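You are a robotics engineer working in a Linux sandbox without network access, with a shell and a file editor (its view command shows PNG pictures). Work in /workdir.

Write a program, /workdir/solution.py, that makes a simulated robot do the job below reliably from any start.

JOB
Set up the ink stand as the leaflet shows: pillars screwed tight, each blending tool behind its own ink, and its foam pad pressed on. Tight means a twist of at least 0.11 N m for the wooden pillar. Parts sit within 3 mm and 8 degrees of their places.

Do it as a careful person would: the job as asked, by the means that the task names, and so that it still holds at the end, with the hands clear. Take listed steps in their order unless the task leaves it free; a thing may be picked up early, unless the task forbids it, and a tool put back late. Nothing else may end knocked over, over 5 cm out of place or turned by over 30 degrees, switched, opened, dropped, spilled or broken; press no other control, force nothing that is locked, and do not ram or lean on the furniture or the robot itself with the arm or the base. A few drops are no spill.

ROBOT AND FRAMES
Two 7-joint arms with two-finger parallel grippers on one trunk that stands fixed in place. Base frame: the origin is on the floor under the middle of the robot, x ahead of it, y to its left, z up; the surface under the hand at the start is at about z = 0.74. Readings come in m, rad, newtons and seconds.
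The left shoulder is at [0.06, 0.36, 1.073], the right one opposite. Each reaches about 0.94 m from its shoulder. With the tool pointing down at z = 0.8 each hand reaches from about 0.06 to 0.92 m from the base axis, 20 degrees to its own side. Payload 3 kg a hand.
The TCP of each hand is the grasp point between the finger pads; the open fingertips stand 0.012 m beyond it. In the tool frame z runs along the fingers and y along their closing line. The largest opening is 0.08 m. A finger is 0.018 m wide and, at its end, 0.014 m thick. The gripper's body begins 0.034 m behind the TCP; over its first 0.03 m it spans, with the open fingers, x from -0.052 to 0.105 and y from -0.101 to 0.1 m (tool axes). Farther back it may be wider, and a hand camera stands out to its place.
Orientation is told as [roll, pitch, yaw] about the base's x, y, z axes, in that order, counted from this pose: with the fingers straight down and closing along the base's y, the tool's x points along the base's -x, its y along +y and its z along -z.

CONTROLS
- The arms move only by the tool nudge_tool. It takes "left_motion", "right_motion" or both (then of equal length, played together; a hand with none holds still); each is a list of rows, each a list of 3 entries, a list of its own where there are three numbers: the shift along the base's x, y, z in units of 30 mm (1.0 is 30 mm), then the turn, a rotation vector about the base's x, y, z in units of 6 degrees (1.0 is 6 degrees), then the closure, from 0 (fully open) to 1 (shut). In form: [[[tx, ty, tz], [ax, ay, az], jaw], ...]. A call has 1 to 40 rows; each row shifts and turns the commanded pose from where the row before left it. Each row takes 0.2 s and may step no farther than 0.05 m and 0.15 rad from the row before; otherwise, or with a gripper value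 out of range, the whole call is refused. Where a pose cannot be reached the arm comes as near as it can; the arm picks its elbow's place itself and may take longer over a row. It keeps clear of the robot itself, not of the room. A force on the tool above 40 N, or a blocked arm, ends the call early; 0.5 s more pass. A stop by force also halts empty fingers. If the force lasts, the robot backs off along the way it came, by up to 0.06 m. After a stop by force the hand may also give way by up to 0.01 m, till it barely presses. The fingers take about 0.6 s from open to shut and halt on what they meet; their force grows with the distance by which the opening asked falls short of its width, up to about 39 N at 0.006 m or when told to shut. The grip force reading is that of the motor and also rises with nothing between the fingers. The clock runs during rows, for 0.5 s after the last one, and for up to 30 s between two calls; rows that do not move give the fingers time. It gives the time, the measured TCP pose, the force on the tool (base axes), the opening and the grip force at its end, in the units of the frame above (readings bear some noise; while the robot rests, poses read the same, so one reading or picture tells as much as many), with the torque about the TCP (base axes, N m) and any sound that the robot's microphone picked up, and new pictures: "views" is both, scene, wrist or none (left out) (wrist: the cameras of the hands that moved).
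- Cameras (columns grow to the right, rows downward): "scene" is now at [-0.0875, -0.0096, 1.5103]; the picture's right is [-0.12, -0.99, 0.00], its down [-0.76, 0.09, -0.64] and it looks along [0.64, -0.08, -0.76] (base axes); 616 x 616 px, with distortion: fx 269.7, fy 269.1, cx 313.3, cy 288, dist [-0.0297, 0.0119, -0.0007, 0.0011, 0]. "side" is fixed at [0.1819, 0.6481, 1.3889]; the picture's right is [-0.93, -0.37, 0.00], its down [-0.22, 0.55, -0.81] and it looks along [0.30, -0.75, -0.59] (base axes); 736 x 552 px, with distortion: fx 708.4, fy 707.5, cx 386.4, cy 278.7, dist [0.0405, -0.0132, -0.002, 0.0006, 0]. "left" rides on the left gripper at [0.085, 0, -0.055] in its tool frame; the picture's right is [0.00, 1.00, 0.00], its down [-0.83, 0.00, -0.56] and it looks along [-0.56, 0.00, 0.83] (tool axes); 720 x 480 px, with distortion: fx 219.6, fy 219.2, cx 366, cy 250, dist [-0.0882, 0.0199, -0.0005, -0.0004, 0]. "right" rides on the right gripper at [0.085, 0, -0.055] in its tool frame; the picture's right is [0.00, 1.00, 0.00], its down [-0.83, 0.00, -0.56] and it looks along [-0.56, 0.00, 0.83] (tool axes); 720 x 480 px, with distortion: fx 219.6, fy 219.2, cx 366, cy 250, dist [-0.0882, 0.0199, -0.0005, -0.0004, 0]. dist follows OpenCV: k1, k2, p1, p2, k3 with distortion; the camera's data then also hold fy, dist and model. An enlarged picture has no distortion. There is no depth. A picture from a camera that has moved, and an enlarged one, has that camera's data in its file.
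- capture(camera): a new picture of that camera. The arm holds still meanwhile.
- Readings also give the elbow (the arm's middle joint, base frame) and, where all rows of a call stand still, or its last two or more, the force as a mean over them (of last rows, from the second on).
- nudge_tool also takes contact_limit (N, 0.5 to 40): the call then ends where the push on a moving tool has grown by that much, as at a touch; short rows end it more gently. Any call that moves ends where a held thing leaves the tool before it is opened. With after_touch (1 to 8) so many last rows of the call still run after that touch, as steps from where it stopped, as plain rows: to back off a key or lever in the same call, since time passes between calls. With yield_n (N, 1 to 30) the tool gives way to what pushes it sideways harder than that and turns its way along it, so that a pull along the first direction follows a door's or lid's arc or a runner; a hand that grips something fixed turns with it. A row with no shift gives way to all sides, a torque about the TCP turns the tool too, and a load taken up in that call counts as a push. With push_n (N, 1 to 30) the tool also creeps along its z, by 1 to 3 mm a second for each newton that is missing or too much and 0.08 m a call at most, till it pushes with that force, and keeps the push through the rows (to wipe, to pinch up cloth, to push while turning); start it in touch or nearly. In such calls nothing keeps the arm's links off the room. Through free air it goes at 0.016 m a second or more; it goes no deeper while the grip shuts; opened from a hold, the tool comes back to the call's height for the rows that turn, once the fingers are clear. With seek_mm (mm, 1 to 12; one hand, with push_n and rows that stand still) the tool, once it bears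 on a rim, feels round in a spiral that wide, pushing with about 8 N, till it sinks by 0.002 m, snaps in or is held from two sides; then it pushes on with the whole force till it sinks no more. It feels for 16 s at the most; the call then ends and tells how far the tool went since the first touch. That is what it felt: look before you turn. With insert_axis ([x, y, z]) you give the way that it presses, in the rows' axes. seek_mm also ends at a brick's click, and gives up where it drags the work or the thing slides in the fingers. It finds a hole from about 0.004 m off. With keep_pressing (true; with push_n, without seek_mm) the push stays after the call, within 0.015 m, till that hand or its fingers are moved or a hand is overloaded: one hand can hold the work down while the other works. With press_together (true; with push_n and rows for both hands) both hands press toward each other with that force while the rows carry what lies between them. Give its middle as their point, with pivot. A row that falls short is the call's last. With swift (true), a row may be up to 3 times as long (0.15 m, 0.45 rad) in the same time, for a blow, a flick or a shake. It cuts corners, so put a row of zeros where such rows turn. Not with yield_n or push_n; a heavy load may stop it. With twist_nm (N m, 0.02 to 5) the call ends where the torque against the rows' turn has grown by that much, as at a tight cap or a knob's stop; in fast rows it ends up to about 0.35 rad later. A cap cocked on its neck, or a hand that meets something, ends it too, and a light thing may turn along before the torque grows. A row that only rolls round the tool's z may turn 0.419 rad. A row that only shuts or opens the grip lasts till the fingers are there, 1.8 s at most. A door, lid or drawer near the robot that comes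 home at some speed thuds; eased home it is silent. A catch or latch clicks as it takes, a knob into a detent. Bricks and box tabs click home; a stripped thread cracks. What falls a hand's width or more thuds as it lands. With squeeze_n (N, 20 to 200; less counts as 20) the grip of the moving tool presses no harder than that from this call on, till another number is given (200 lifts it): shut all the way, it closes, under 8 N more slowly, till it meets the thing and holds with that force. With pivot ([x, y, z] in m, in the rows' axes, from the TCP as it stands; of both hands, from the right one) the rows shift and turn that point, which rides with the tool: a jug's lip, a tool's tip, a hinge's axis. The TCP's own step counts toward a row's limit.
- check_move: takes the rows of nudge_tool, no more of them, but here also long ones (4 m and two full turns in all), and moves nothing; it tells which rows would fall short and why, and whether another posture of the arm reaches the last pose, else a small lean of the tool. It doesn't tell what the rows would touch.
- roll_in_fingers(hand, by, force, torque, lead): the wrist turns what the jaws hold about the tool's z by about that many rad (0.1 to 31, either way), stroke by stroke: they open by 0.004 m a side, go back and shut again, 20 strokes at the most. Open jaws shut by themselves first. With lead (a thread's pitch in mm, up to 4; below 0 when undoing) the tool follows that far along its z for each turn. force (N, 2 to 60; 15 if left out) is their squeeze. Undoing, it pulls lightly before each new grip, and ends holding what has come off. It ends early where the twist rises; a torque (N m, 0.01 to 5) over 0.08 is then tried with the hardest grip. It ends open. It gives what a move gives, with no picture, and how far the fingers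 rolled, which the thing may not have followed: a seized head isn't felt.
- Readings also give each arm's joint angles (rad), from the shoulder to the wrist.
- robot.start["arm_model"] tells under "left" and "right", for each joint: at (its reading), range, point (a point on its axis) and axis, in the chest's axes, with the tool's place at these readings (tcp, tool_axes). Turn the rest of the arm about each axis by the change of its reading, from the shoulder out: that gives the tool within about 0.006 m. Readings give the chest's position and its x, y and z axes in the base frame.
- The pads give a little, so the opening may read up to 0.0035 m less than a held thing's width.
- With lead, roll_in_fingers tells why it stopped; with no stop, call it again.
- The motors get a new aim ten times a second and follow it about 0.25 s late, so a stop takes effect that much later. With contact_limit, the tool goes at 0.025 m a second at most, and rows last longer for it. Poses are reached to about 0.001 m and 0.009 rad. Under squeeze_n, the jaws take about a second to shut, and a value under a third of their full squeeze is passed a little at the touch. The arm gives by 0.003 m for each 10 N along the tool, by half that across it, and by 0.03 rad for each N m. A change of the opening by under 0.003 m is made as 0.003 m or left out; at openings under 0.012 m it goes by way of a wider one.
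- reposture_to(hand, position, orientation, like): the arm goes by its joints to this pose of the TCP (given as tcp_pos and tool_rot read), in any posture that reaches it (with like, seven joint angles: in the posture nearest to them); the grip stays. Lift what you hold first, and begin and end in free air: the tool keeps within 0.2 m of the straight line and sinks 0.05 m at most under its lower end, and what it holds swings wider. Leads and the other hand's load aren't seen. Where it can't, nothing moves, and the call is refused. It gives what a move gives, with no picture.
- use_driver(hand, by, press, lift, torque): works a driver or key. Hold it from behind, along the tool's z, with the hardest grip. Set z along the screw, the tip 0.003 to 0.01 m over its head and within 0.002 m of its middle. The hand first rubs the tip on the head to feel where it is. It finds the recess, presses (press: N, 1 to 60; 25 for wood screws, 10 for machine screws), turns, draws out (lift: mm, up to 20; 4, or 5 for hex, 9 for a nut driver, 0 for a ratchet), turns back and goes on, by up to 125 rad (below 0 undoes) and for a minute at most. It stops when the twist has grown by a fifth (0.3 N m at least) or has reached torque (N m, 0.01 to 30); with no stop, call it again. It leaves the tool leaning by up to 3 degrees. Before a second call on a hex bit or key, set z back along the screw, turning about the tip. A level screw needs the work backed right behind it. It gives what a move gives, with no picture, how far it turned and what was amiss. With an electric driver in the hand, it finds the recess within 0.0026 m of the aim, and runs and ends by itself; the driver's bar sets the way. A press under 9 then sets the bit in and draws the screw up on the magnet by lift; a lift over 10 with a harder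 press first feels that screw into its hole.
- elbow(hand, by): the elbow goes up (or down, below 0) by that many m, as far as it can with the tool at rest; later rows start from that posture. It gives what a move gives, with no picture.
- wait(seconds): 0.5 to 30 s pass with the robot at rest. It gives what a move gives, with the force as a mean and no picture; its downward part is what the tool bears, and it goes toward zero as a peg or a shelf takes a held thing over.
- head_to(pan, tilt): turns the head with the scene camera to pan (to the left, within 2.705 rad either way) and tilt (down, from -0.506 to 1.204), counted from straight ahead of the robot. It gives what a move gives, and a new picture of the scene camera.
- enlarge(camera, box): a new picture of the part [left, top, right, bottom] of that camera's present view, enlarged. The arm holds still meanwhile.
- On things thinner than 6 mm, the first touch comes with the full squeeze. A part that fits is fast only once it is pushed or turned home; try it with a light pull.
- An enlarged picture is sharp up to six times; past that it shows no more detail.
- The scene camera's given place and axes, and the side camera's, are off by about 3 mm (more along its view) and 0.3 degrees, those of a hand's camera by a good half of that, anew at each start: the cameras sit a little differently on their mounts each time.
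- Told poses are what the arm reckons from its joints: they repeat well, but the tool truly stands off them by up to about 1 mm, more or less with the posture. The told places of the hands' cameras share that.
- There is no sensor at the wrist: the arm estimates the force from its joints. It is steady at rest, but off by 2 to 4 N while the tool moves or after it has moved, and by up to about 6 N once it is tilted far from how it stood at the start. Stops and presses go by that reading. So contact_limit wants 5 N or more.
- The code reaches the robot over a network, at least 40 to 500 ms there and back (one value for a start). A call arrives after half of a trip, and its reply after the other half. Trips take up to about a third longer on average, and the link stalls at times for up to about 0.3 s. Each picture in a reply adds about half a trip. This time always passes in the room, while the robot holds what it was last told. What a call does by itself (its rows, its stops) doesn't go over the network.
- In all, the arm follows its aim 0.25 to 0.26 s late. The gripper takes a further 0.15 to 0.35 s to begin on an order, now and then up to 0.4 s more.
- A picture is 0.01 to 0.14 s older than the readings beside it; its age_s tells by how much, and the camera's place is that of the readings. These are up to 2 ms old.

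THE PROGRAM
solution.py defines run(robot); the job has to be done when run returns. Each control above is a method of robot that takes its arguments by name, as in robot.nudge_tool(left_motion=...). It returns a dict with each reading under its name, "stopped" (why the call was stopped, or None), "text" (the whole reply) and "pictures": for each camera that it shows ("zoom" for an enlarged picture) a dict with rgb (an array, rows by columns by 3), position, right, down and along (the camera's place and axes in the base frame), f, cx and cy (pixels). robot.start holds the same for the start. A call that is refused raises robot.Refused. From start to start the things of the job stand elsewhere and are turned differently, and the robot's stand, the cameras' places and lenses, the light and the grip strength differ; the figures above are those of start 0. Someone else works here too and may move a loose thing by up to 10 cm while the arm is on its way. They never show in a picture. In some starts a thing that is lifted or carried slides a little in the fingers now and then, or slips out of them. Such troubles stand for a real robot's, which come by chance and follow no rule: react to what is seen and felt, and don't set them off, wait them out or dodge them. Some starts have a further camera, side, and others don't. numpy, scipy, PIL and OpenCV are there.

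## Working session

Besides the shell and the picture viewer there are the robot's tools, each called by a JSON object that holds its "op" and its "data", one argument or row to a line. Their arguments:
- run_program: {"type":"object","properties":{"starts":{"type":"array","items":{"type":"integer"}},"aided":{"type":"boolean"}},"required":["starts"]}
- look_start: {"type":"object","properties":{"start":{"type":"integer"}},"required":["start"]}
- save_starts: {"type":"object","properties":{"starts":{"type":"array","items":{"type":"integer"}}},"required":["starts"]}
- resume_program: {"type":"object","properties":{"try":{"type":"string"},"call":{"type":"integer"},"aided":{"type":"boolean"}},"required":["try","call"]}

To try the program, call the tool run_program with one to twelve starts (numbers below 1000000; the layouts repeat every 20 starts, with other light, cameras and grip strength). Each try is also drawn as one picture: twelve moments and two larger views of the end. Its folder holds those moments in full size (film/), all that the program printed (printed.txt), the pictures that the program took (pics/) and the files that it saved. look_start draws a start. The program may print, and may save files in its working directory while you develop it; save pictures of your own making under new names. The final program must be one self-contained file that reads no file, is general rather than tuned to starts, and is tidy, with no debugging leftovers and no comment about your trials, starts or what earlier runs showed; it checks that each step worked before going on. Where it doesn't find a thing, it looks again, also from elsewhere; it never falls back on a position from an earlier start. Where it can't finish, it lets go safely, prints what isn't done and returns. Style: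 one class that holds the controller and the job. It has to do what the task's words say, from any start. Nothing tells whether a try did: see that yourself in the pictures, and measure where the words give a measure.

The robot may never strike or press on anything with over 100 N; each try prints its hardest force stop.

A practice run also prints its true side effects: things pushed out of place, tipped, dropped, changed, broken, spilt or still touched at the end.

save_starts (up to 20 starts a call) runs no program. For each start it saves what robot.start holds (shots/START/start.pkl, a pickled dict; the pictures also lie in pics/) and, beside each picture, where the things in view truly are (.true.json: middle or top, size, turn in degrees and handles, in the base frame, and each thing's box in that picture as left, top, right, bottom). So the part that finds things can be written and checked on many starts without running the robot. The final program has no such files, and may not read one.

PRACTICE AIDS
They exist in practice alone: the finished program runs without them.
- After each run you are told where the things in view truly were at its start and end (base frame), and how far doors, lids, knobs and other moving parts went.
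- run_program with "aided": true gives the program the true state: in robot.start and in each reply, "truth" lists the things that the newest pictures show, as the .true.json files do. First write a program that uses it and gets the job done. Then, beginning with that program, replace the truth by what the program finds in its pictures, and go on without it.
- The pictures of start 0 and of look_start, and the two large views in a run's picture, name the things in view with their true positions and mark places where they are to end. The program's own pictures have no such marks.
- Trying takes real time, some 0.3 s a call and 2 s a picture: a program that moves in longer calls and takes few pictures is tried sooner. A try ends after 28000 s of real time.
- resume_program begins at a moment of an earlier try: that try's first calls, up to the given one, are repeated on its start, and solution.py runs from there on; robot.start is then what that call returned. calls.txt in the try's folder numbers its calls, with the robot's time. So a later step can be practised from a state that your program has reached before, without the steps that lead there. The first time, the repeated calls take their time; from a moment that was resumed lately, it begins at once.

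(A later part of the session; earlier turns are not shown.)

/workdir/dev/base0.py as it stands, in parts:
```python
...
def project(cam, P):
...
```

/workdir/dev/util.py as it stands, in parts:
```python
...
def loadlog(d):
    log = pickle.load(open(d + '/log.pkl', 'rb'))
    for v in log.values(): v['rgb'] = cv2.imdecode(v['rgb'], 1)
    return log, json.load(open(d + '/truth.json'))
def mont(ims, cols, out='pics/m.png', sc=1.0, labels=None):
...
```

View /workdir/pics/m.png

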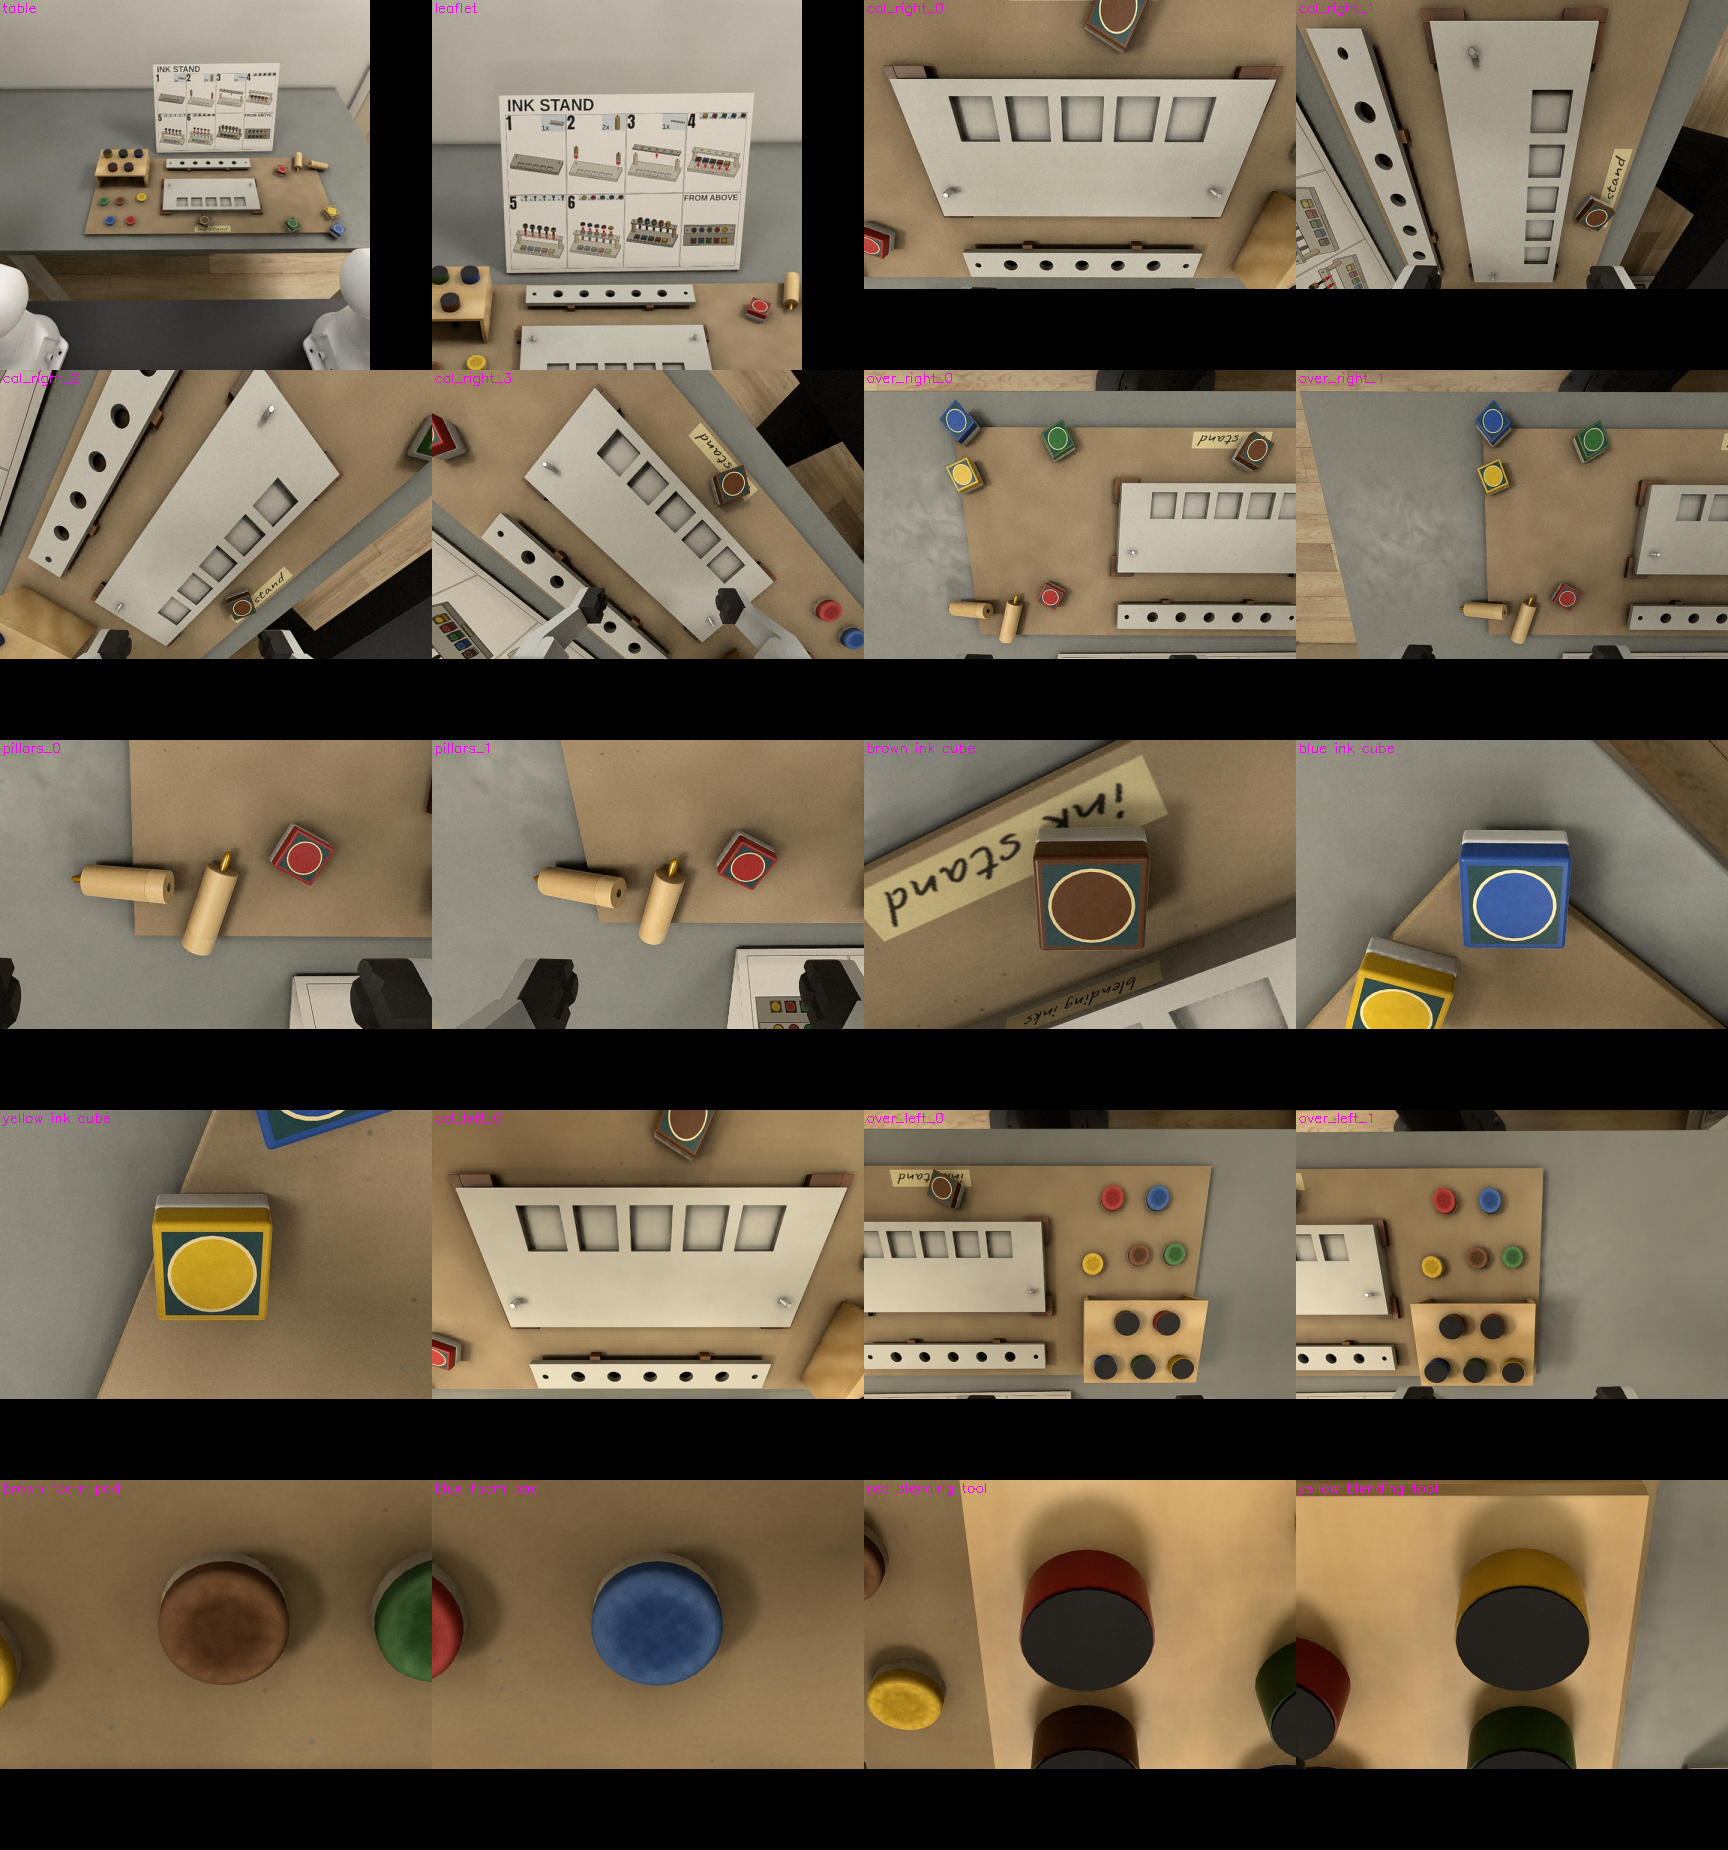

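{"op": "run_program", "data": {
  "starts": [10,11,12,13,14,15,16,17,18,19],
  "aided": true
}}

```text
start 10: the program ran to its end; ended at 71 s after 50 calls; force stops 0; side effects: none; picture: runs/007_start10/film.png
truly, at the start (base frame, m): five hole rail middle [0.705, -0.03, 0.764], turned -90.0 degrees; brown ink cube middle [0.621, -0.32, 0.76], turned -54.0 degrees; brown blending tool middle [0.64, 0.225, 0.793], turned -90.0 degrees; brown foam pad middle [0.555, 0.24, 0.755], turned -90.0 degrees; blue ink cube middle [0.662, -0.41, 0.757], turned 30.0 degrees; blue blending tool middle [0.7, 0.2, 0.793], turned -90.0 degrees; blue foam pad middle [0.485, 0.27, 0.755], turned -90.0 degrees; green ink cube middle [0.648, -0.238, 0.76], turned -22.0 degrees; green blending tool middle [0.7, 0.25, 0.793], turned -90.0 degrees; green foam pad middle [0.555, 0.3, 0.755], turned -90.0 degrees; red ink cube middle [0.569, -0.226, 0.76], turned -15.0 degrees; red blending tool middle [0.64, 0.275, 0.793], turned -90.0 degrees; red foam pad middle [0.471, 0.199, 0.755], turned -46.0 degrees; yellow ink cube middle [0.485, -0.27, 0.76], turned -80.0 degrees; yellow blending tool middle [0.7, 0.3, 0.793], turned -90.0 degrees; yellow foam pad middle [0.559, 0.163, 0.755], turned -109.0 degrees
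truly, at the end (base frame, m): five hole rail middle [0.705, -0.03, 0.764], turned -90.0 degrees; brown ink cube middle [0.621, -0.32, 0.76], turned -54.0 degrees; brown blending tool middle [0.64, 0.225, 0.793], turned -90.0 degrees; brown foam pad middle [0.555, 0.24, 0.755], turned -90.0 degrees; blue ink cube middle [0.662, -0.41, 0.757], turned 30.0 degrees; blue blending tool middle [0.7, 0.2, 0.793], turned -90.0 degrees; blue foam pad middle [0.485, 0.27, 0.755], turned -90.0 degrees; green ink cube middle [0.648, -0.238, 0.76], turned -22.0 degrees; green blending tool middle [0.7, 0.25, 0.793], turned -90.0 degrees; green foam pad middle [0.555, 0.3, 0.755], turned -90.0 degrees; red ink cube middle [0.569, -0.226, 0.76], turned -15.0 degrees; red blending tool middle [0.64, 0.275, 0.793], turned -90.0 degrees; red foam pad middle [0.471, 0.199, 0.755], turned -46.0 degrees; yellow ink cube middle [0.485, -0.27, 0.76], turned -80.0 degrees; yellow blending tool middle [0.7, 0.3, 0.793], turned -90.0 degrees; yellow foam pad middle [0.559, 0.163, 0.755], turned -109.0 degrees

start 11: the program ran to its end; ended at 83 s after 50 calls; force stops 0; side effects: none; picture: runs/007_start11/film.png
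truly, at the start (base frame, m): five hole rail middle [0.655, -0.03, 0.764], turned -90.0 degrees; brown ink cube middle [0.431, 0.071, 0.76], turned -19.0 degrees; brown blending tool middle [0.59, 0.225, 0.793], turned -90.0 degrees; brown foam pad middle [0.505, 0.24, 0.755], turned -90.0 degrees; blue ink cube middle [0.428, 0.006, 0.76], turned 112.0 degrees; blue blending tool middle [0.65, 0.2, 0.793], turned -90.0 degrees; blue foam pad middle [0.423, 0.284, 0.755], turned 65.0 degrees; green ink cube middle [0.406, -0.146, 0.76], turned -71.0 degrees; green blending tool middle [0.65, 0.25, 0.793], turned -90.0 degrees; green foam pad middle [0.488, 0.293, 0.755], turned 17.0 degrees; red ink cube middle [0.584, -0.389, 0.76], turned 29.0 degrees; red blending tool middle [0.59, 0.275, 0.793], turned -90.0 degrees; red foam pad middle [0.438, 0.195, 0.755], turned -102.0 degrees; yellow ink cube middle [0.559, -0.255, 0.76], turned -179.0 degrees; yellow blending tool middle [0.65, 0.3, 0.793], turned -90.0 degrees; yellow foam pad middle [0.505, 0.18, 0.755], turned -90.0 degrees
truly, at the end (base frame, m): five hole rail middle [0.655, -0.03, 0.764], turned -90.0 degrees; brown ink cube middle [0.431, 0.071, 0.76], turned -19.0 degrees; brown blending tool middle [0.59, 0.225, 0.793], turned -90.0 degrees; brown foam pad middle [0.505, 0.24, 0.755], turned -90.0 degrees; blue ink cube middle [0.428, 0.006, 0.76], turned 112.0 degrees; blue blending tool middle [0.65, 0.2, 0.793], turned -90.0 degrees; blue foam pad middle [0.423, 0.284, 0.755], turned 65.0 degrees; green ink cube middle [0.406, -0.146, 0.76], turned -71.0 degrees; green blending tool middle [0.65, 0.25, 0.793], turned -90.0 degrees; green foam pad middle [0.488, 0.293, 0.755], turned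 17.0 degrees; red ink cube middle [0.584, -0.389, 0.76], turned 29.0 degrees; red blending tool middle [0.59, 0.275, 0.793], turned -90.0 degrees; red foam pad middle [0.438, 0.195, 0.755], turned -102.0 degrees; yellow ink cube middle [0.559, -0.255, 0.76], turned -179.0 degrees; yellow blending tool middle [0.65, 0.3, 0.793], turned -90.0 degrees; yellow foam pad middle [0.505, 0.18, 0.755], turned -90.0 degrees

start 12: the program ran to its end; ended at 69 s after 50 calls; force stops 0; side effects: none; picture: runs/007_start12/film.png
truly, at the start (base frame, m): five hole rail middle [0.655, -0.08, 0.764], turned -90.0 degrees; brown ink cube middle [0.399, -0.116, 0.76], turned 155.0 degrees; brown blending tool middle [0.59, 0.175, 0.793], turned -90.0 degrees; brown foam pad middle [0.492, 0.188, 0.755], turned -15.0 degrees; blue ink cube middle [0.632, -0.335, 0.76], turned 137.0 degrees; blue blending tool middle [0.65, 0.15, 0.793], turned -90.0 degrees; blue foam pad middle [0.435, 0.22, 0.755], turned -90.0 degrees; green ink cube middle [0.713, -0.325, 0.755], turned 72.0 degrees; green blending tool middle [0.65, 0.2, 0.793], turned -90.0 degrees; green foam pad middle [0.505, 0.25, 0.755], turned -90.0 degrees; red ink cube middle [0.548, -0.392, 0.76], turned 75.0 degrees; red blending tool middle [0.59, 0.225, 0.793], turned -90.0 degrees; red foam pad middle [0.435, 0.16, 0.755], turned -90.0 degrees; yellow ink cube middle [0.386, -0.306, 0.756], turned 0.0 degrees; yellow blending tool middle [0.65, 0.25, 0.793], turned -90.0 degrees; yellow foam pad middle [0.505, 0.13, 0.755], turned -90.0 degrees
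truly, at the end (base frame, m): five hole rail middle [0.655, -0.08, 0.764], turned -90.0 degrees; brown ink cube middle [0.399, -0.116, 0.76], turned 155.0 degrees; brown blending tool middle [0.59, 0.175, 0.793], turned -90.0 degrees; brown foam pad middle [0.492, 0.188, 0.755], turned -15.0 degrees; blue ink cube middle [0.632, -0.335, 0.76], turned 137.0 degrees; blue blending tool middle [0.65, 0.15, 0.793], turned -90.0 degrees; blue foam pad middle [0.435, 0.22, 0.755], turned -90.0 degrees; green ink cube middle [0.713, -0.325, 0.755], turned 72.0 degrees; green blending tool middle [0.65, 0.2, 0.793], turned -90.0 degrees; green foam pad middle [0.505, 0.25, 0.755], turned -90.0 degrees; red ink cube middle [0.548, -0.392, 0.76], turned 75.0 degrees; red blending tool middle [0.59, 0.225, 0.793], turned -90.0 degrees; red foam pad middle [0.435, 0.16, 0.755], turned -90.0 degrees; yellow ink cube middle [0.386, -0.306, 0.756], turned 0.0 degrees; yellow blending tool middle [0.65, 0.25, 0.793], turned -90.0 degrees; yellow foam pad middle [0.505, 0.13, 0.755], turned -90.0 degrees

start 13: the program ran to its end; ended at 77 s after 50 calls; force stops 0; side effects: none; picture: runs/007_start13/film.png
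truly, at the start (base frame, m): five hole rail middle [0.555, -0.03, 0.764], turned -90.0 degrees; brown ink cube middle [0.302, -0.23, 0.76], turned -100.0 degrees; brown blending tool middle [0.49, 0.225, 0.793], turned -90.0 degrees; brown foam pad middle [0.405, 0.24, 0.755], turned -90.0 degrees; blue ink cube middle [0.49, -0.255, 0.76], turned -153.0 degrees; blue blending tool middle [0.55, 0.2, 0.793], turned -90.0 degrees; blue foam pad middle [0.335, 0.27, 0.755], turned -90.0 degrees; green ink cube middle [0.299, -0.346, 0.76], turned 85.0 degrees; green blending tool middle [0.55, 0.25, 0.793], turned -90.0 degrees; green foam pad middle [0.405, 0.3, 0.755], turned -90.0 degrees; red ink cube middle [0.488, -0.381, 0.76], turned 145.0 degrees; red blending tool middle [0.49, 0.275, 0.793], turned -90.0 degrees; red foam pad middle [0.335, 0.21, 0.755], turned -90.0 degrees; yellow ink cube middle [0.434, -0.267, 0.76], turned -93.0 degrees; yellow blending tool middle [0.55, 0.3, 0.793], turned -90.0 degrees; yellow foam pad middle [0.405, 0.18, 0.755], turned -90.0 degrees
truly, at the end (base frame, m): five hole rail middle [0.555, -0.03, 0.764], turned -90.0 degrees; brown ink cube middle [0.302, -0.23, 0.76], turned -100.0 degrees; brown blending tool middle [0.49, 0.225, 0.793], turned -90.0 degrees; brown foam pad middle [0.405, 0.24, 0.755], turned -90.0 degrees; blue ink cube middle [0.49, -0.255, 0.76], turned -153.0 degrees; blue blending tool middle [0.55, 0.2, 0.793], turned -90.0 degrees; blue foam pad middle [0.335, 0.27, 0.755], turned -90.0 degrees; green ink cube middle [0.299, -0.346, 0.76], turned 85.0 degrees; green blending tool middle [0.55, 0.25, 0.793], turned -90.0 degrees; green foam pad middle [0.405, 0.3, 0.755], turned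 -90.0 degrees; red ink cube middle [0.488, -0.381, 0.76], turned 145.0 degrees; red blending tool middle [0.49, 0.275, 0.793], turned -90.0 degrees; red foam pad middle [0.335, 0.21, 0.755], turned -90.0 degrees; yellow ink cube middle [0.434, -0.267, 0.76], turned -93.0 degrees; yellow blending tool middle [0.55, 0.3, 0.793], turned -90.0 degrees; yellow foam pad middle [0.405, 0.18, 0.755], turned -90.0 degrees
short right [np.float64(0.299), np.float64(-0.346), 0.85] [ 0.3194 -0.3431  0.8552] None

start 14: the program ran to its end; ended at 89 s after 50 calls; force stops 0; side effects: none; picture: runs/007_start14/film.png
truly, at the start (base frame, m): five hole rail middle [0.705, 0.07, 0.764], turned -90.0 degrees; brown ink cube middle [0.461, -0.234, 0.76], turned 79.0 degrees; brown blending tool middle [0.64, 0.325, 0.793], turned -90.0 degrees; brown foam pad middle [0.555, 0.34, 0.755], turned -90.0 degrees; blue ink cube middle [0.476, -0.043, 0.76], turned -176.0 degrees; blue blending tool middle [0.7, 0.3, 0.793], turned -90.0 degrees; blue foam pad middle [0.485, 0.37, 0.755], turned -90.0 degrees; green ink cube middle [0.431, -0.292, 0.756], turned 58.0 degrees; green blending tool middle [0.7, 0.35, 0.793], turned -90.0 degrees; green foam pad middle [0.536, 0.389, 0.755], turned -96.0 degrees; red ink cube middle [0.637, -0.116, 0.76], turned 176.0 degrees; red blending tool middle [0.64, 0.375, 0.793], turned -90.0 degrees; red foam pad middle [0.465, 0.3, 0.755], turned -89.0 degrees; yellow ink cube middle [0.702, -0.29, 0.76], turned -44.0 degrees; yellow blending tool middle [0.7, 0.4, 0.793], turned -90.0 degrees; yellow foam pad middle [0.555, 0.28, 0.755], turned -90.0 degrees
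truly, at the end (base frame, m): five hole rail middle [0.705, 0.07, 0.764], turned -90.0 degrees; brown ink cube middle [0.461, -0.234, 0.76], turned 79.0 degrees; brown blending tool middle [0.64, 0.325, 0.793], turned -90.0 degrees; brown foam pad middle [0.555, 0.34, 0.755], turned -90.0 degrees; blue ink cube middle [0.476, -0.043, 0.76], turned -176.0 degrees; blue blending tool middle [0.7, 0.3, 0.793], turned -90.0 degrees; blue foam pad middle [0.485, 0.37, 0.755], turned -90.0 degrees; green ink cube middle [0.431, -0.292, 0.756], turned 58.0 degrees; green blending tool middle [0.7, 0.35, 0.793], turned -90.0 degrees; green foam pad middle [0.536, 0.389, 0.755], turned -96.0 degrees; red ink cube middle [0.637, -0.116, 0.76], turned 176.0 degrees; red blending tool middle [0.64, 0.375, 0.793], turned -90.0 degrees; red foam pad middle [0.465, 0.3, 0.755], turned -89.0 degrees; yellow ink cube middle [0.702, -0.29, 0.76], turned -44.0 degrees; yellow blending tool middle [0.7, 0.4, 0.793], turned -90.0 degrees; yellow foam pad middle [0.555, 0.28, 0.755], turned -90.0 degrees
short right [0.6030368  0.1080368  0.85223052] [0.5998 0.106  0.8535] None

start 15: the program ran to its end; ended at 68 s after 50 calls; force stops 0; side effects: none; picture: runs/007_start15/film.png
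truly, at the start (base frame, m): five hole rail middle [0.555, 0.02, 0.764], turned -90.0 degrees; brown ink cube middle [0.462, -0.348, 0.76], turned 34.0 degrees; brown blending tool middle [0.49, 0.275, 0.793], turned -90.0 degrees; brown foam pad middle [0.405, 0.29, 0.755], turned -90.0 degrees; blue ink cube middle [0.3, -0.328, 0.76], turned -169.0 degrees; blue blending tool middle [0.55, 0.25, 0.793], turned -90.0 degrees; blue foam pad middle [0.344, 0.313, 0.755], turned -9.0 degrees; green ink cube middle [0.498, -0.182, 0.76], turned -22.0 degrees; green blending tool middle [0.55, 0.3, 0.793], turned -90.0 degrees; green foam pad middle [0.405, 0.35, 0.755], turned -90.0 degrees; red ink cube middle [0.315, -0.102, 0.76], turned -131.0 degrees; red blending tool middle [0.49, 0.325, 0.793], turned -90.0 degrees; red foam pad middle [0.335, 0.26, 0.755], turned -90.0 degrees; yellow ink cube middle [0.41, -0.33, 0.76], turned 94.0 degrees; yellow blending tool middle [0.55, 0.35, 0.793], turned -90.0 degrees; yellow foam pad middle [0.424, 0.211, 0.755], turned 127.0 degrees
truly, at the end (base frame, m): five hole rail middle [0.555, 0.02, 0.764], turned -90.0 degrees; brown ink cube middle [0.462, -0.348, 0.76], turned 34.0 degrees; brown blending tool middle [0.49, 0.275, 0.793], turned -90.0 degrees; brown foam pad middle [0.405, 0.29, 0.755], turned -90.0 degrees; blue ink cube middle [0.3, -0.328, 0.76], turned -169.0 degrees; blue blending tool middle [0.55, 0.25, 0.793], turned -90.0 degrees; blue foam pad middle [0.344, 0.313, 0.755], turned -9.0 degrees; green ink cube middle [0.498, -0.182, 0.76], turned -22.0 degrees; green blending tool middle [0.55, 0.3, 0.793], turned -90.0 degrees; green foam pad middle [0.405, 0.35, 0.755], turned -90.0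 degrees; red ink cube middle [0.315, -0.102, 0.76], turned -131.0 degrees; red blending tool middle [0.49, 0.325, 0.793], turned -90.0 degrees; red foam pad middle [0.335, 0.26, 0.755], turned -90.0 degrees; yellow ink cube middle [0.41, -0.33, 0.76], turned 94.0 degrees; yellow blending tool middle [0.55, 0.35, 0.793], turned -90.0 degrees; yellow foam pad middle [0.424, 0.211, 0.755], turned 127.0 degrees
short right [np.float64(0.3), np.float64(-0.328), 0.85] [ 0.3175 -0.3301  0.8496] None

start 16: the program ran to its end; ended at 86 s after 50 calls; force stops 0; side effects: none; picture: runs/007_start16/film.png
truly, at the start (base frame, m): five hole rail middle [0.555, -0.08, 0.764], turned -90.0 degrees; brown ink cube middle [0.315, -0.008, 0.76], turned 134.0 degrees; brown blending tool middle [0.49, 0.175, 0.793], turned -90.0 degrees; brown foam pad middle [0.405, 0.19, 0.755], turned -90.0 degrees; blue ink cube middle [0.332, -0.198, 0.76], turned 16.0 degrees; blue blending tool middle [0.55, 0.15, 0.793], turned -90.0 degrees; blue foam pad middle [0.334, 0.21, 0.755], turned -52.0 degrees; green ink cube middle [0.352, -0.44, 0.76], turned -127.0 degrees; green blending tool middle [0.55, 0.2, 0.793], turned -90.0 degrees; green foam pad middle [0.405, 0.25, 0.755], turned -90.0 degrees; red ink cube middle [0.282, -0.273, 0.756], turned -141.0 degrees; red blending tool middle [0.49, 0.225, 0.793], turned -90.0 degrees; red foam pad middle [0.335, 0.16, 0.755], turned -90.0 degrees; yellow ink cube middle [0.287, -0.062, 0.757], turned -114.0 degrees; yellow blending tool middle [0.55, 0.25, 0.793], turned -90.0 degrees; yellow foam pad middle [0.405, 0.13, 0.755], turned -90.0 degrees
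truly, at the end (base frame, m): five hole rail middle [0.555, -0.08, 0.764], turned -90.0 degrees; brown ink cube middle [0.315, -0.008, 0.76], turned 134.0 degrees; brown blending tool middle [0.49, 0.175, 0.793], turned -90.0 degrees; brown foam pad middle [0.405, 0.19, 0.755], turned -90.0 degrees; blue ink cube middle [0.332, -0.198, 0.76], turned 16.0 degrees; blue blending tool middle [0.55, 0.15, 0.793], turned -90.0 degrees; blue foam pad middle [0.334, 0.21, 0.755], turned -52.0 degrees; green ink cube middle [0.352, -0.44, 0.76], turned -127.0 degrees; green blending tool middle [0.55, 0.2, 0.793], turned -90.0 degrees; green foam pad middle [0.405, 0.25, 0.755], turned -90.0 degrees; red ink cube middle [0.282, -0.273, 0.756], turned -141.0 degrees; red blending tool middle [0.49, 0.225, 0.793], turned -90.0 degrees; red foam pad middle [0.335, 0.16, 0.755], turned -90.0 degrees; yellow ink cube middle [0.287, -0.062, 0.757], turned -114.0 degrees; yellow blending tool middle [0.55, 0.25, 0.793], turned -90.0 degrees; yellow foam pad middle [0.405, 0.13, 0.755], turned -90.0 degrees
short right [np.float64(0.282), np.float64(-0.273), 0.85] [ 0.2873 -0.2382  0.8502] None

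start 17: the program ran to its end; ended at 87 s after 50 calls; force stops 0; side effects: none; picture: runs/007_start17/film.png
truly, at the start (base frame, m): five hole rail middle [0.705, -0.03, 0.764], turned -90.0 degrees; brown ink cube middle [0.432, -0.001, 0.756], turned 28.0 degrees; brown blending tool middle [0.64, 0.225, 0.793], turned -90.0 degrees; brown foam pad middle [0.555, 0.24, 0.755], turned -90.0 degrees; blue ink cube middle [0.646, -0.388, 0.76], turned -102.0 degrees; blue blending tool middle [0.7, 0.2, 0.793], turned -90.0 degrees; blue foam pad middle [0.485, 0.27, 0.755], turned -90.0 degrees; green ink cube middle [0.435, -0.247, 0.756], turned 0.0 degrees; green blending tool middle [0.7, 0.25, 0.793], turned -90.0 degrees; green foam pad middle [0.555, 0.3, 0.755], turned -90.0 degrees; red ink cube middle [0.513, -0.385, 0.76], turned -40.0 degrees; red blending tool middle [0.64, 0.275, 0.793], turned -90.0 degrees; red foam pad middle [0.485, 0.21, 0.755], turned -90.0 degrees; yellow ink cube middle [0.612, -0.258, 0.76], turned -60.0 degrees; yellow blending tool middle [0.7, 0.3, 0.793], turned -90.0 degrees; yellow foam pad middle [0.555, 0.18, 0.755], turned -90.0 degrees
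truly, at the end (base frame, m): five hole rail middle [0.705, -0.03, 0.764], turned -90.0 degrees; brown ink cube middle [0.432, -0.001, 0.756], turned 28.0 degrees; brown blending tool middle [0.64, 0.225, 0.793], turned -90.0 degrees; brown foam pad middle [0.555, 0.24, 0.755], turned -90.0 degrees; blue ink cube middle [0.646, -0.388, 0.76], turned -102.0 degrees; blue blending tool middle [0.7, 0.2, 0.793], turned -90.0 degrees; blue foam pad middle [0.485, 0.27, 0.755], turned -90.0 degrees; green ink cube middle [0.435, -0.247, 0.756], turned 0.0 degrees; green blending tool middle [0.7, 0.25, 0.793], turned -90.0 degrees; green foam pad middle [0.555, 0.3, 0.755], turned -90.0 degrees; red ink cube middle [0.513, -0.385, 0.76], turned -40.0 degrees; red blending tool middle [0.64, 0.275, 0.793], turned -90.0 degrees; red foam pad middle [0.485, 0.21, 0.755], turned -90.0 degrees; yellow ink cube middle [0.612, -0.258, 0.76], turned -60.0 degrees; yellow blending tool middle [0.7, 0.3, 0.793], turned -90.0 degrees; yellow foam pad middle [0.555, 0.18, 0.755], turned -90.0 degrees

start 18: the program ran to its end; ended at 77 s after 50 calls; force stops 0; side effects: none; picture: runs/007_start18/film.png
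truly, at the start (base frame, m): five hole rail middle [0.555, -0.08, 0.764], turned -90.0 degrees; brown ink cube middle [0.339, -0.265, 0.76], turned 109.0 degrees; brown blending tool middle [0.49, 0.175, 0.793], turned -90.0 degrees; brown foam pad middle [0.405, 0.19, 0.755], turned -90.0 degrees; blue ink cube middle [0.302, -0.329, 0.76], turned 82.0 degrees; blue blending tool middle [0.55, 0.15, 0.793], turned -90.0 degrees; blue foam pad middle [0.335, 0.22, 0.755], turned -90.0 degrees; green ink cube middle [0.457, -0.461, 0.756], turned -30.0 degrees; green blending tool middle [0.55, 0.2, 0.793], turned -90.0 degrees; green foam pad middle [0.405, 0.25, 0.755], turned -90.0 degrees; red ink cube middle [0.467, -0.283, 0.76], turned 135.0 degrees; red blending tool middle [0.49, 0.225, 0.793], turned -90.0 degrees; red foam pad middle [0.335, 0.16, 0.755], turned -90.0 degrees; yellow ink cube middle [0.299, -0.199, 0.76], turned -58.0 degrees; yellow blending tool middle [0.55, 0.25, 0.793], turned -90.0 degrees; yellow foam pad middle [0.405, 0.13, 0.755], turned -90.0 degrees
truly, at the end (base frame, m): five hole rail middle [0.555, -0.08, 0.764], turned -90.0 degrees; brown ink cube middle [0.339, -0.265, 0.76], turned 109.0 degrees; brown blending tool middle [0.49, 0.175, 0.793], turned -90.0 degrees; brown foam pad middle [0.405, 0.19, 0.755], turned -90.0 degrees; blue ink cube middle [0.302, -0.329, 0.76], turned 82.0 degrees; blue blending tool middle [0.55, 0.15, 0.793], turned -90.0 degrees; blue foam pad middle [0.335, 0.22, 0.755], turned -90.0 degrees; green ink cube middle [0.457, -0.461, 0.756], turned -30.0 degrees; green blending tool middle [0.55, 0.2, 0.793], turned -90.0 degrees; green foam pad middle [0.405, 0.25, 0.755], turned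 -90.0 degrees; red ink cube middle [0.467, -0.283, 0.76], turned 135.0 degrees; red blending tool middle [0.49, 0.225, 0.793], turned -90.0 degrees; red foam pad middle [0.335, 0.16, 0.755], turned -90.0 degrees; yellow ink cube middle [0.299, -0.199, 0.76], turned -58.0 degrees; yellow blending tool middle [0.55, 0.25, 0.793], turned -90.0 degrees; yellow foam pad middle [0.405, 0.13, 0.755], turned -90.0 degrees
short right [np.float64(0.302), np.float64(-0.329), 0.85] [ 0.319  -0.3321  0.8534] None

start 19: the program ran to its end; ended at 67 s after 50 calls; force stops 0; side effects: none; picture: runs/007_start19/film.png
truly, at the start (base frame, m): five hole rail middle [0.555, -0.03, 0.764], turned -90.0 degrees; brown ink cube middle [0.469, -0.41, 0.756], turned 90.0 degrees; brown blending tool middle [0.49, 0.225, 0.793], turned -90.0 degrees; brown foam pad middle [0.417, 0.258, 0.755], turned 44.0 degrees; blue ink cube middle [0.305, -0.408, 0.758], turned 144.0 degrees; blue blending tool middle [0.55, 0.2, 0.793], turned -90.0 degrees; blue foam pad middle [0.335, 0.27, 0.755], turned -90.0 degrees; green ink cube middle [0.446, -0.337, 0.76], turned 88.0 degrees; green blending tool middle [0.55, 0.25, 0.793], turned -90.0 degrees; green foam pad middle [0.419, 0.318, 0.755], turned 83.0 degrees; red ink cube middle [0.318, -0.169, 0.76], turned 58.0 degrees; red blending tool middle [0.49, 0.275, 0.793], turned -90.0 degrees; red foam pad middle [0.335, 0.21, 0.755], turned -90.0 degrees; yellow ink cube middle [0.469, -0.282, 0.76], turned -98.0 degrees; yellow blending tool middle [0.55, 0.3, 0.793], turned -90.0 degrees; yellow foam pad middle [0.415, 0.17, 0.755], turned 26.0 degrees
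truly, at the end (base frame, m): five hole rail middle [0.555, -0.03, 0.764], turned -90.0 degrees; brown ink cube middle [0.469, -0.41, 0.756], turned 90.0 degrees; brown blending tool middle [0.49, 0.225, 0.793], turned -90.0 degrees; brown foam pad middle [0.417, 0.258, 0.755], turned 44.0 degrees; blue ink cube middle [0.305, -0.408, 0.758], turned 144.0 degrees; blue blending tool middle [0.55, 0.2, 0.793], turned -90.0 degrees; blue foam pad middle [0.335, 0.27, 0.755], turned -90.0 degrees; green ink cube middle [0.446, -0.337, 0.76], turned 88.0 degrees; green blending tool middle [0.55, 0.25, 0.793], turned -90.0 degrees; green foam pad middle [0.419, 0.318, 0.755], turned 83.0 degrees; red ink cube middle [0.318, -0.169, 0.76], turned 58.0 degrees; red blending tool middle [0.49, 0.275, 0.793], turned -90.0 degrees; red foam pad middle [0.335, 0.21, 0.755], turned -90.0 degrees; yellow ink cube middle [0.469, -0.282, 0.76], turned -98.0 degrees; yellow blending tool middle [0.55, 0.3, 0.793], turned -90.0 degrees; yellow foam pad middle [0.415, 0.17, 0.755], turned 26.0 degrees
short right [np.float64(0.305), np.float64(-0.408), 0.85] [ 0.3177 -0.3987  0.8498] None
```

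```bash
cd /workdir; mkdir -p data; for i in $(seq 0 19); do ln -sfn ../$(ls -d runs/00[67]_start$i) data/$i; done
cat > /tmp/a.py <<'EOF'
import sys; sys.path.insert(0,'dev')
from util import *
mont([loadlog(f'data/{i}')[0]['pillars_0']['rgb'] for i in range(20)],4,sc=0.55,labels=list(range(20)))
EOF
python3 /tmp/a.py
```

```text
(no output)
```

View /workdir/pics/m.png

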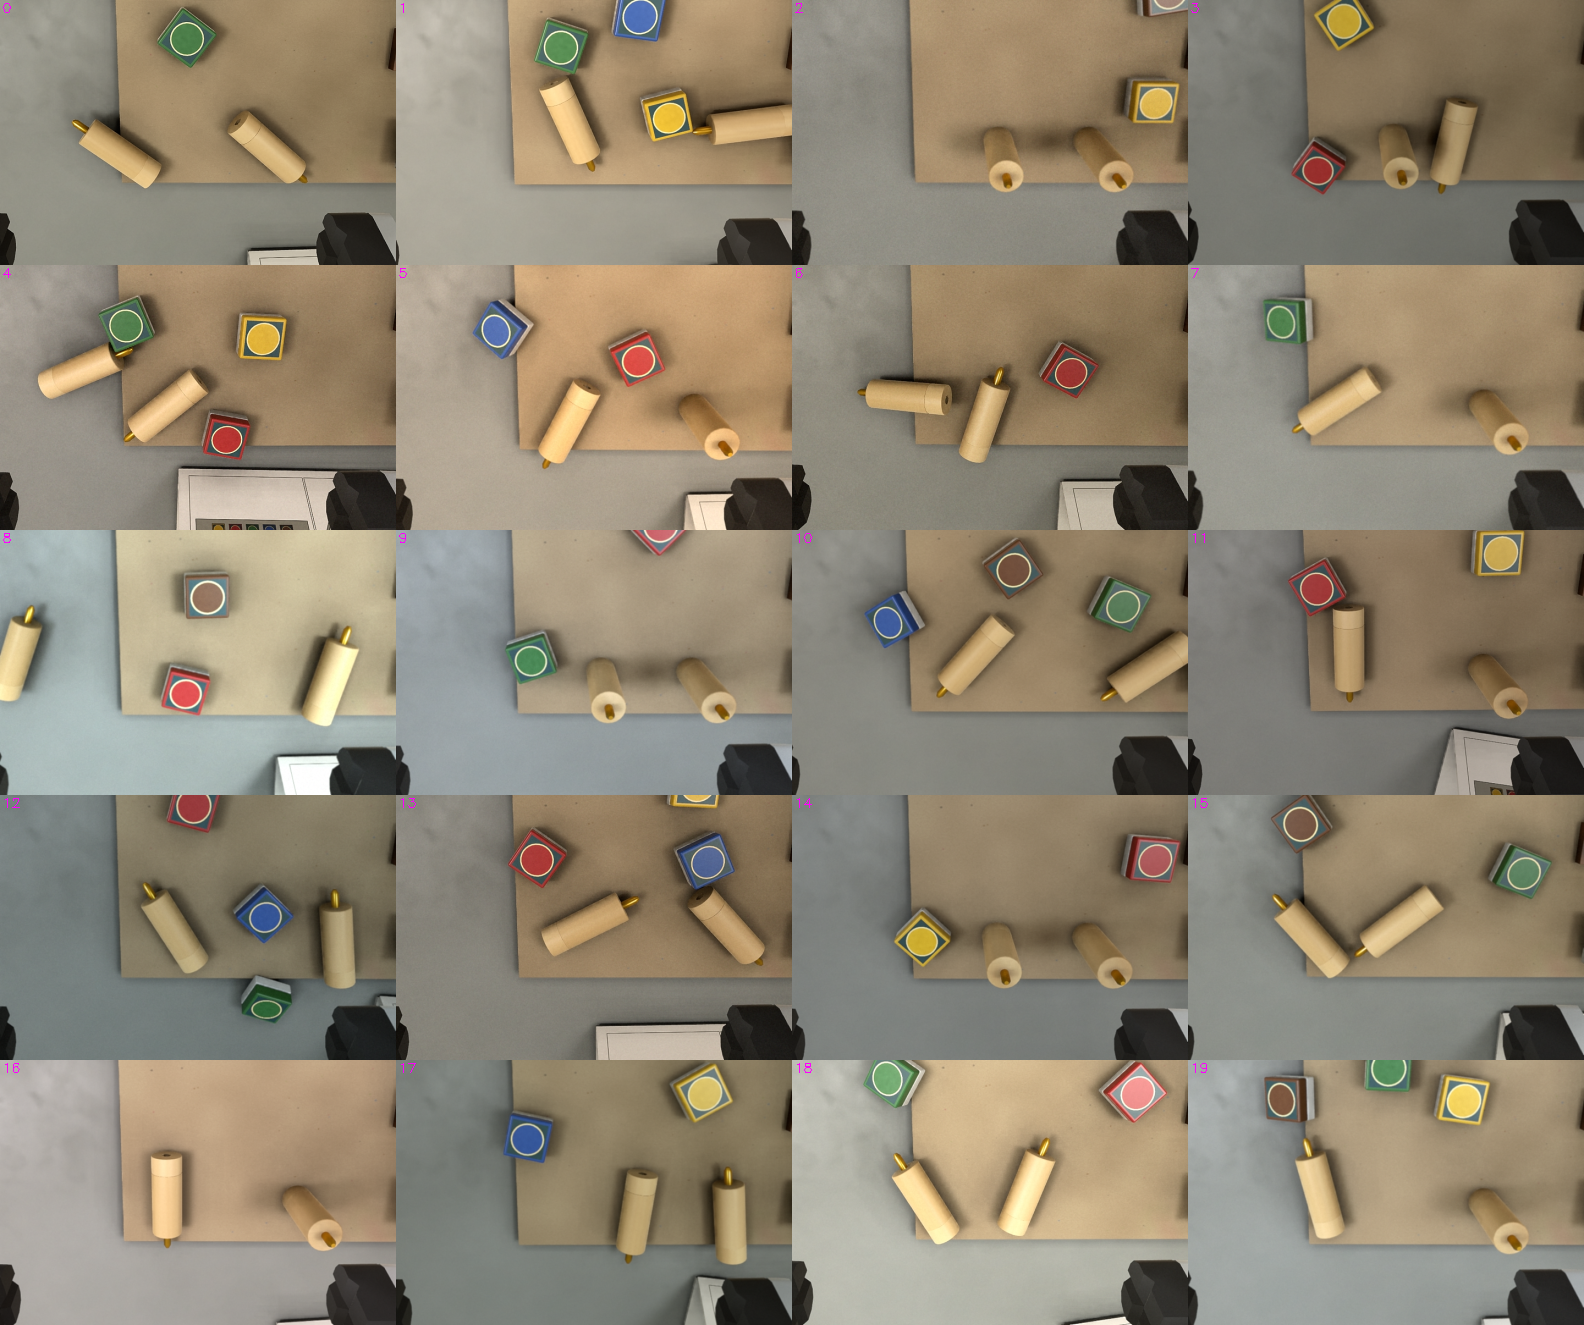

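```bash
cd /workdir; cat > /tmp/a.py <<'EOF'
import sys; sys.path.insert(0,'dev')
from util import *
from base0 import project
ims=[]
def ortho(c,P,yaw,half,res):
    g=np.arange(-half,half,res); X,Y=np.meshgrid(g,g,indexing='ij')
    a=np.array([np.cos(yaw),np.sin(yaw),0]); b=np.array([-a[1],a[0],0])
    uv=project(c,(P+X[...,None]*a+Y[...,None]*b).reshape(-1,3)).reshape(len(g),len(g),2).astype(np.float32)
    return cv2.remap(c['rgb'],uv[...,0],uv[...,1],cv2.INTER_LINEAR)
log,T=loadlog('data/6')
t=T['blue ink cube']; 
ims.append(ortho(log['blue ink cube'],np.array(t['centre'])+[0,0,.01],np.radians(t['yaw']),0.025,0.0001))
for i in (12,7,19,0,18):
    log,T=loadlog(f'data/{i}')
    for k in log:
        if 'cube' in k and T[k]['tilt']>10 and len(ims)<6: ims.append(cv2.resize(log[k]['rgb'][90:390,210:510],(500,500),interpolation=cv2.INTER_CUBIC))
mont(ims,3)
EOF
python3 /tmp/a.py
```

```text
(no output)
```

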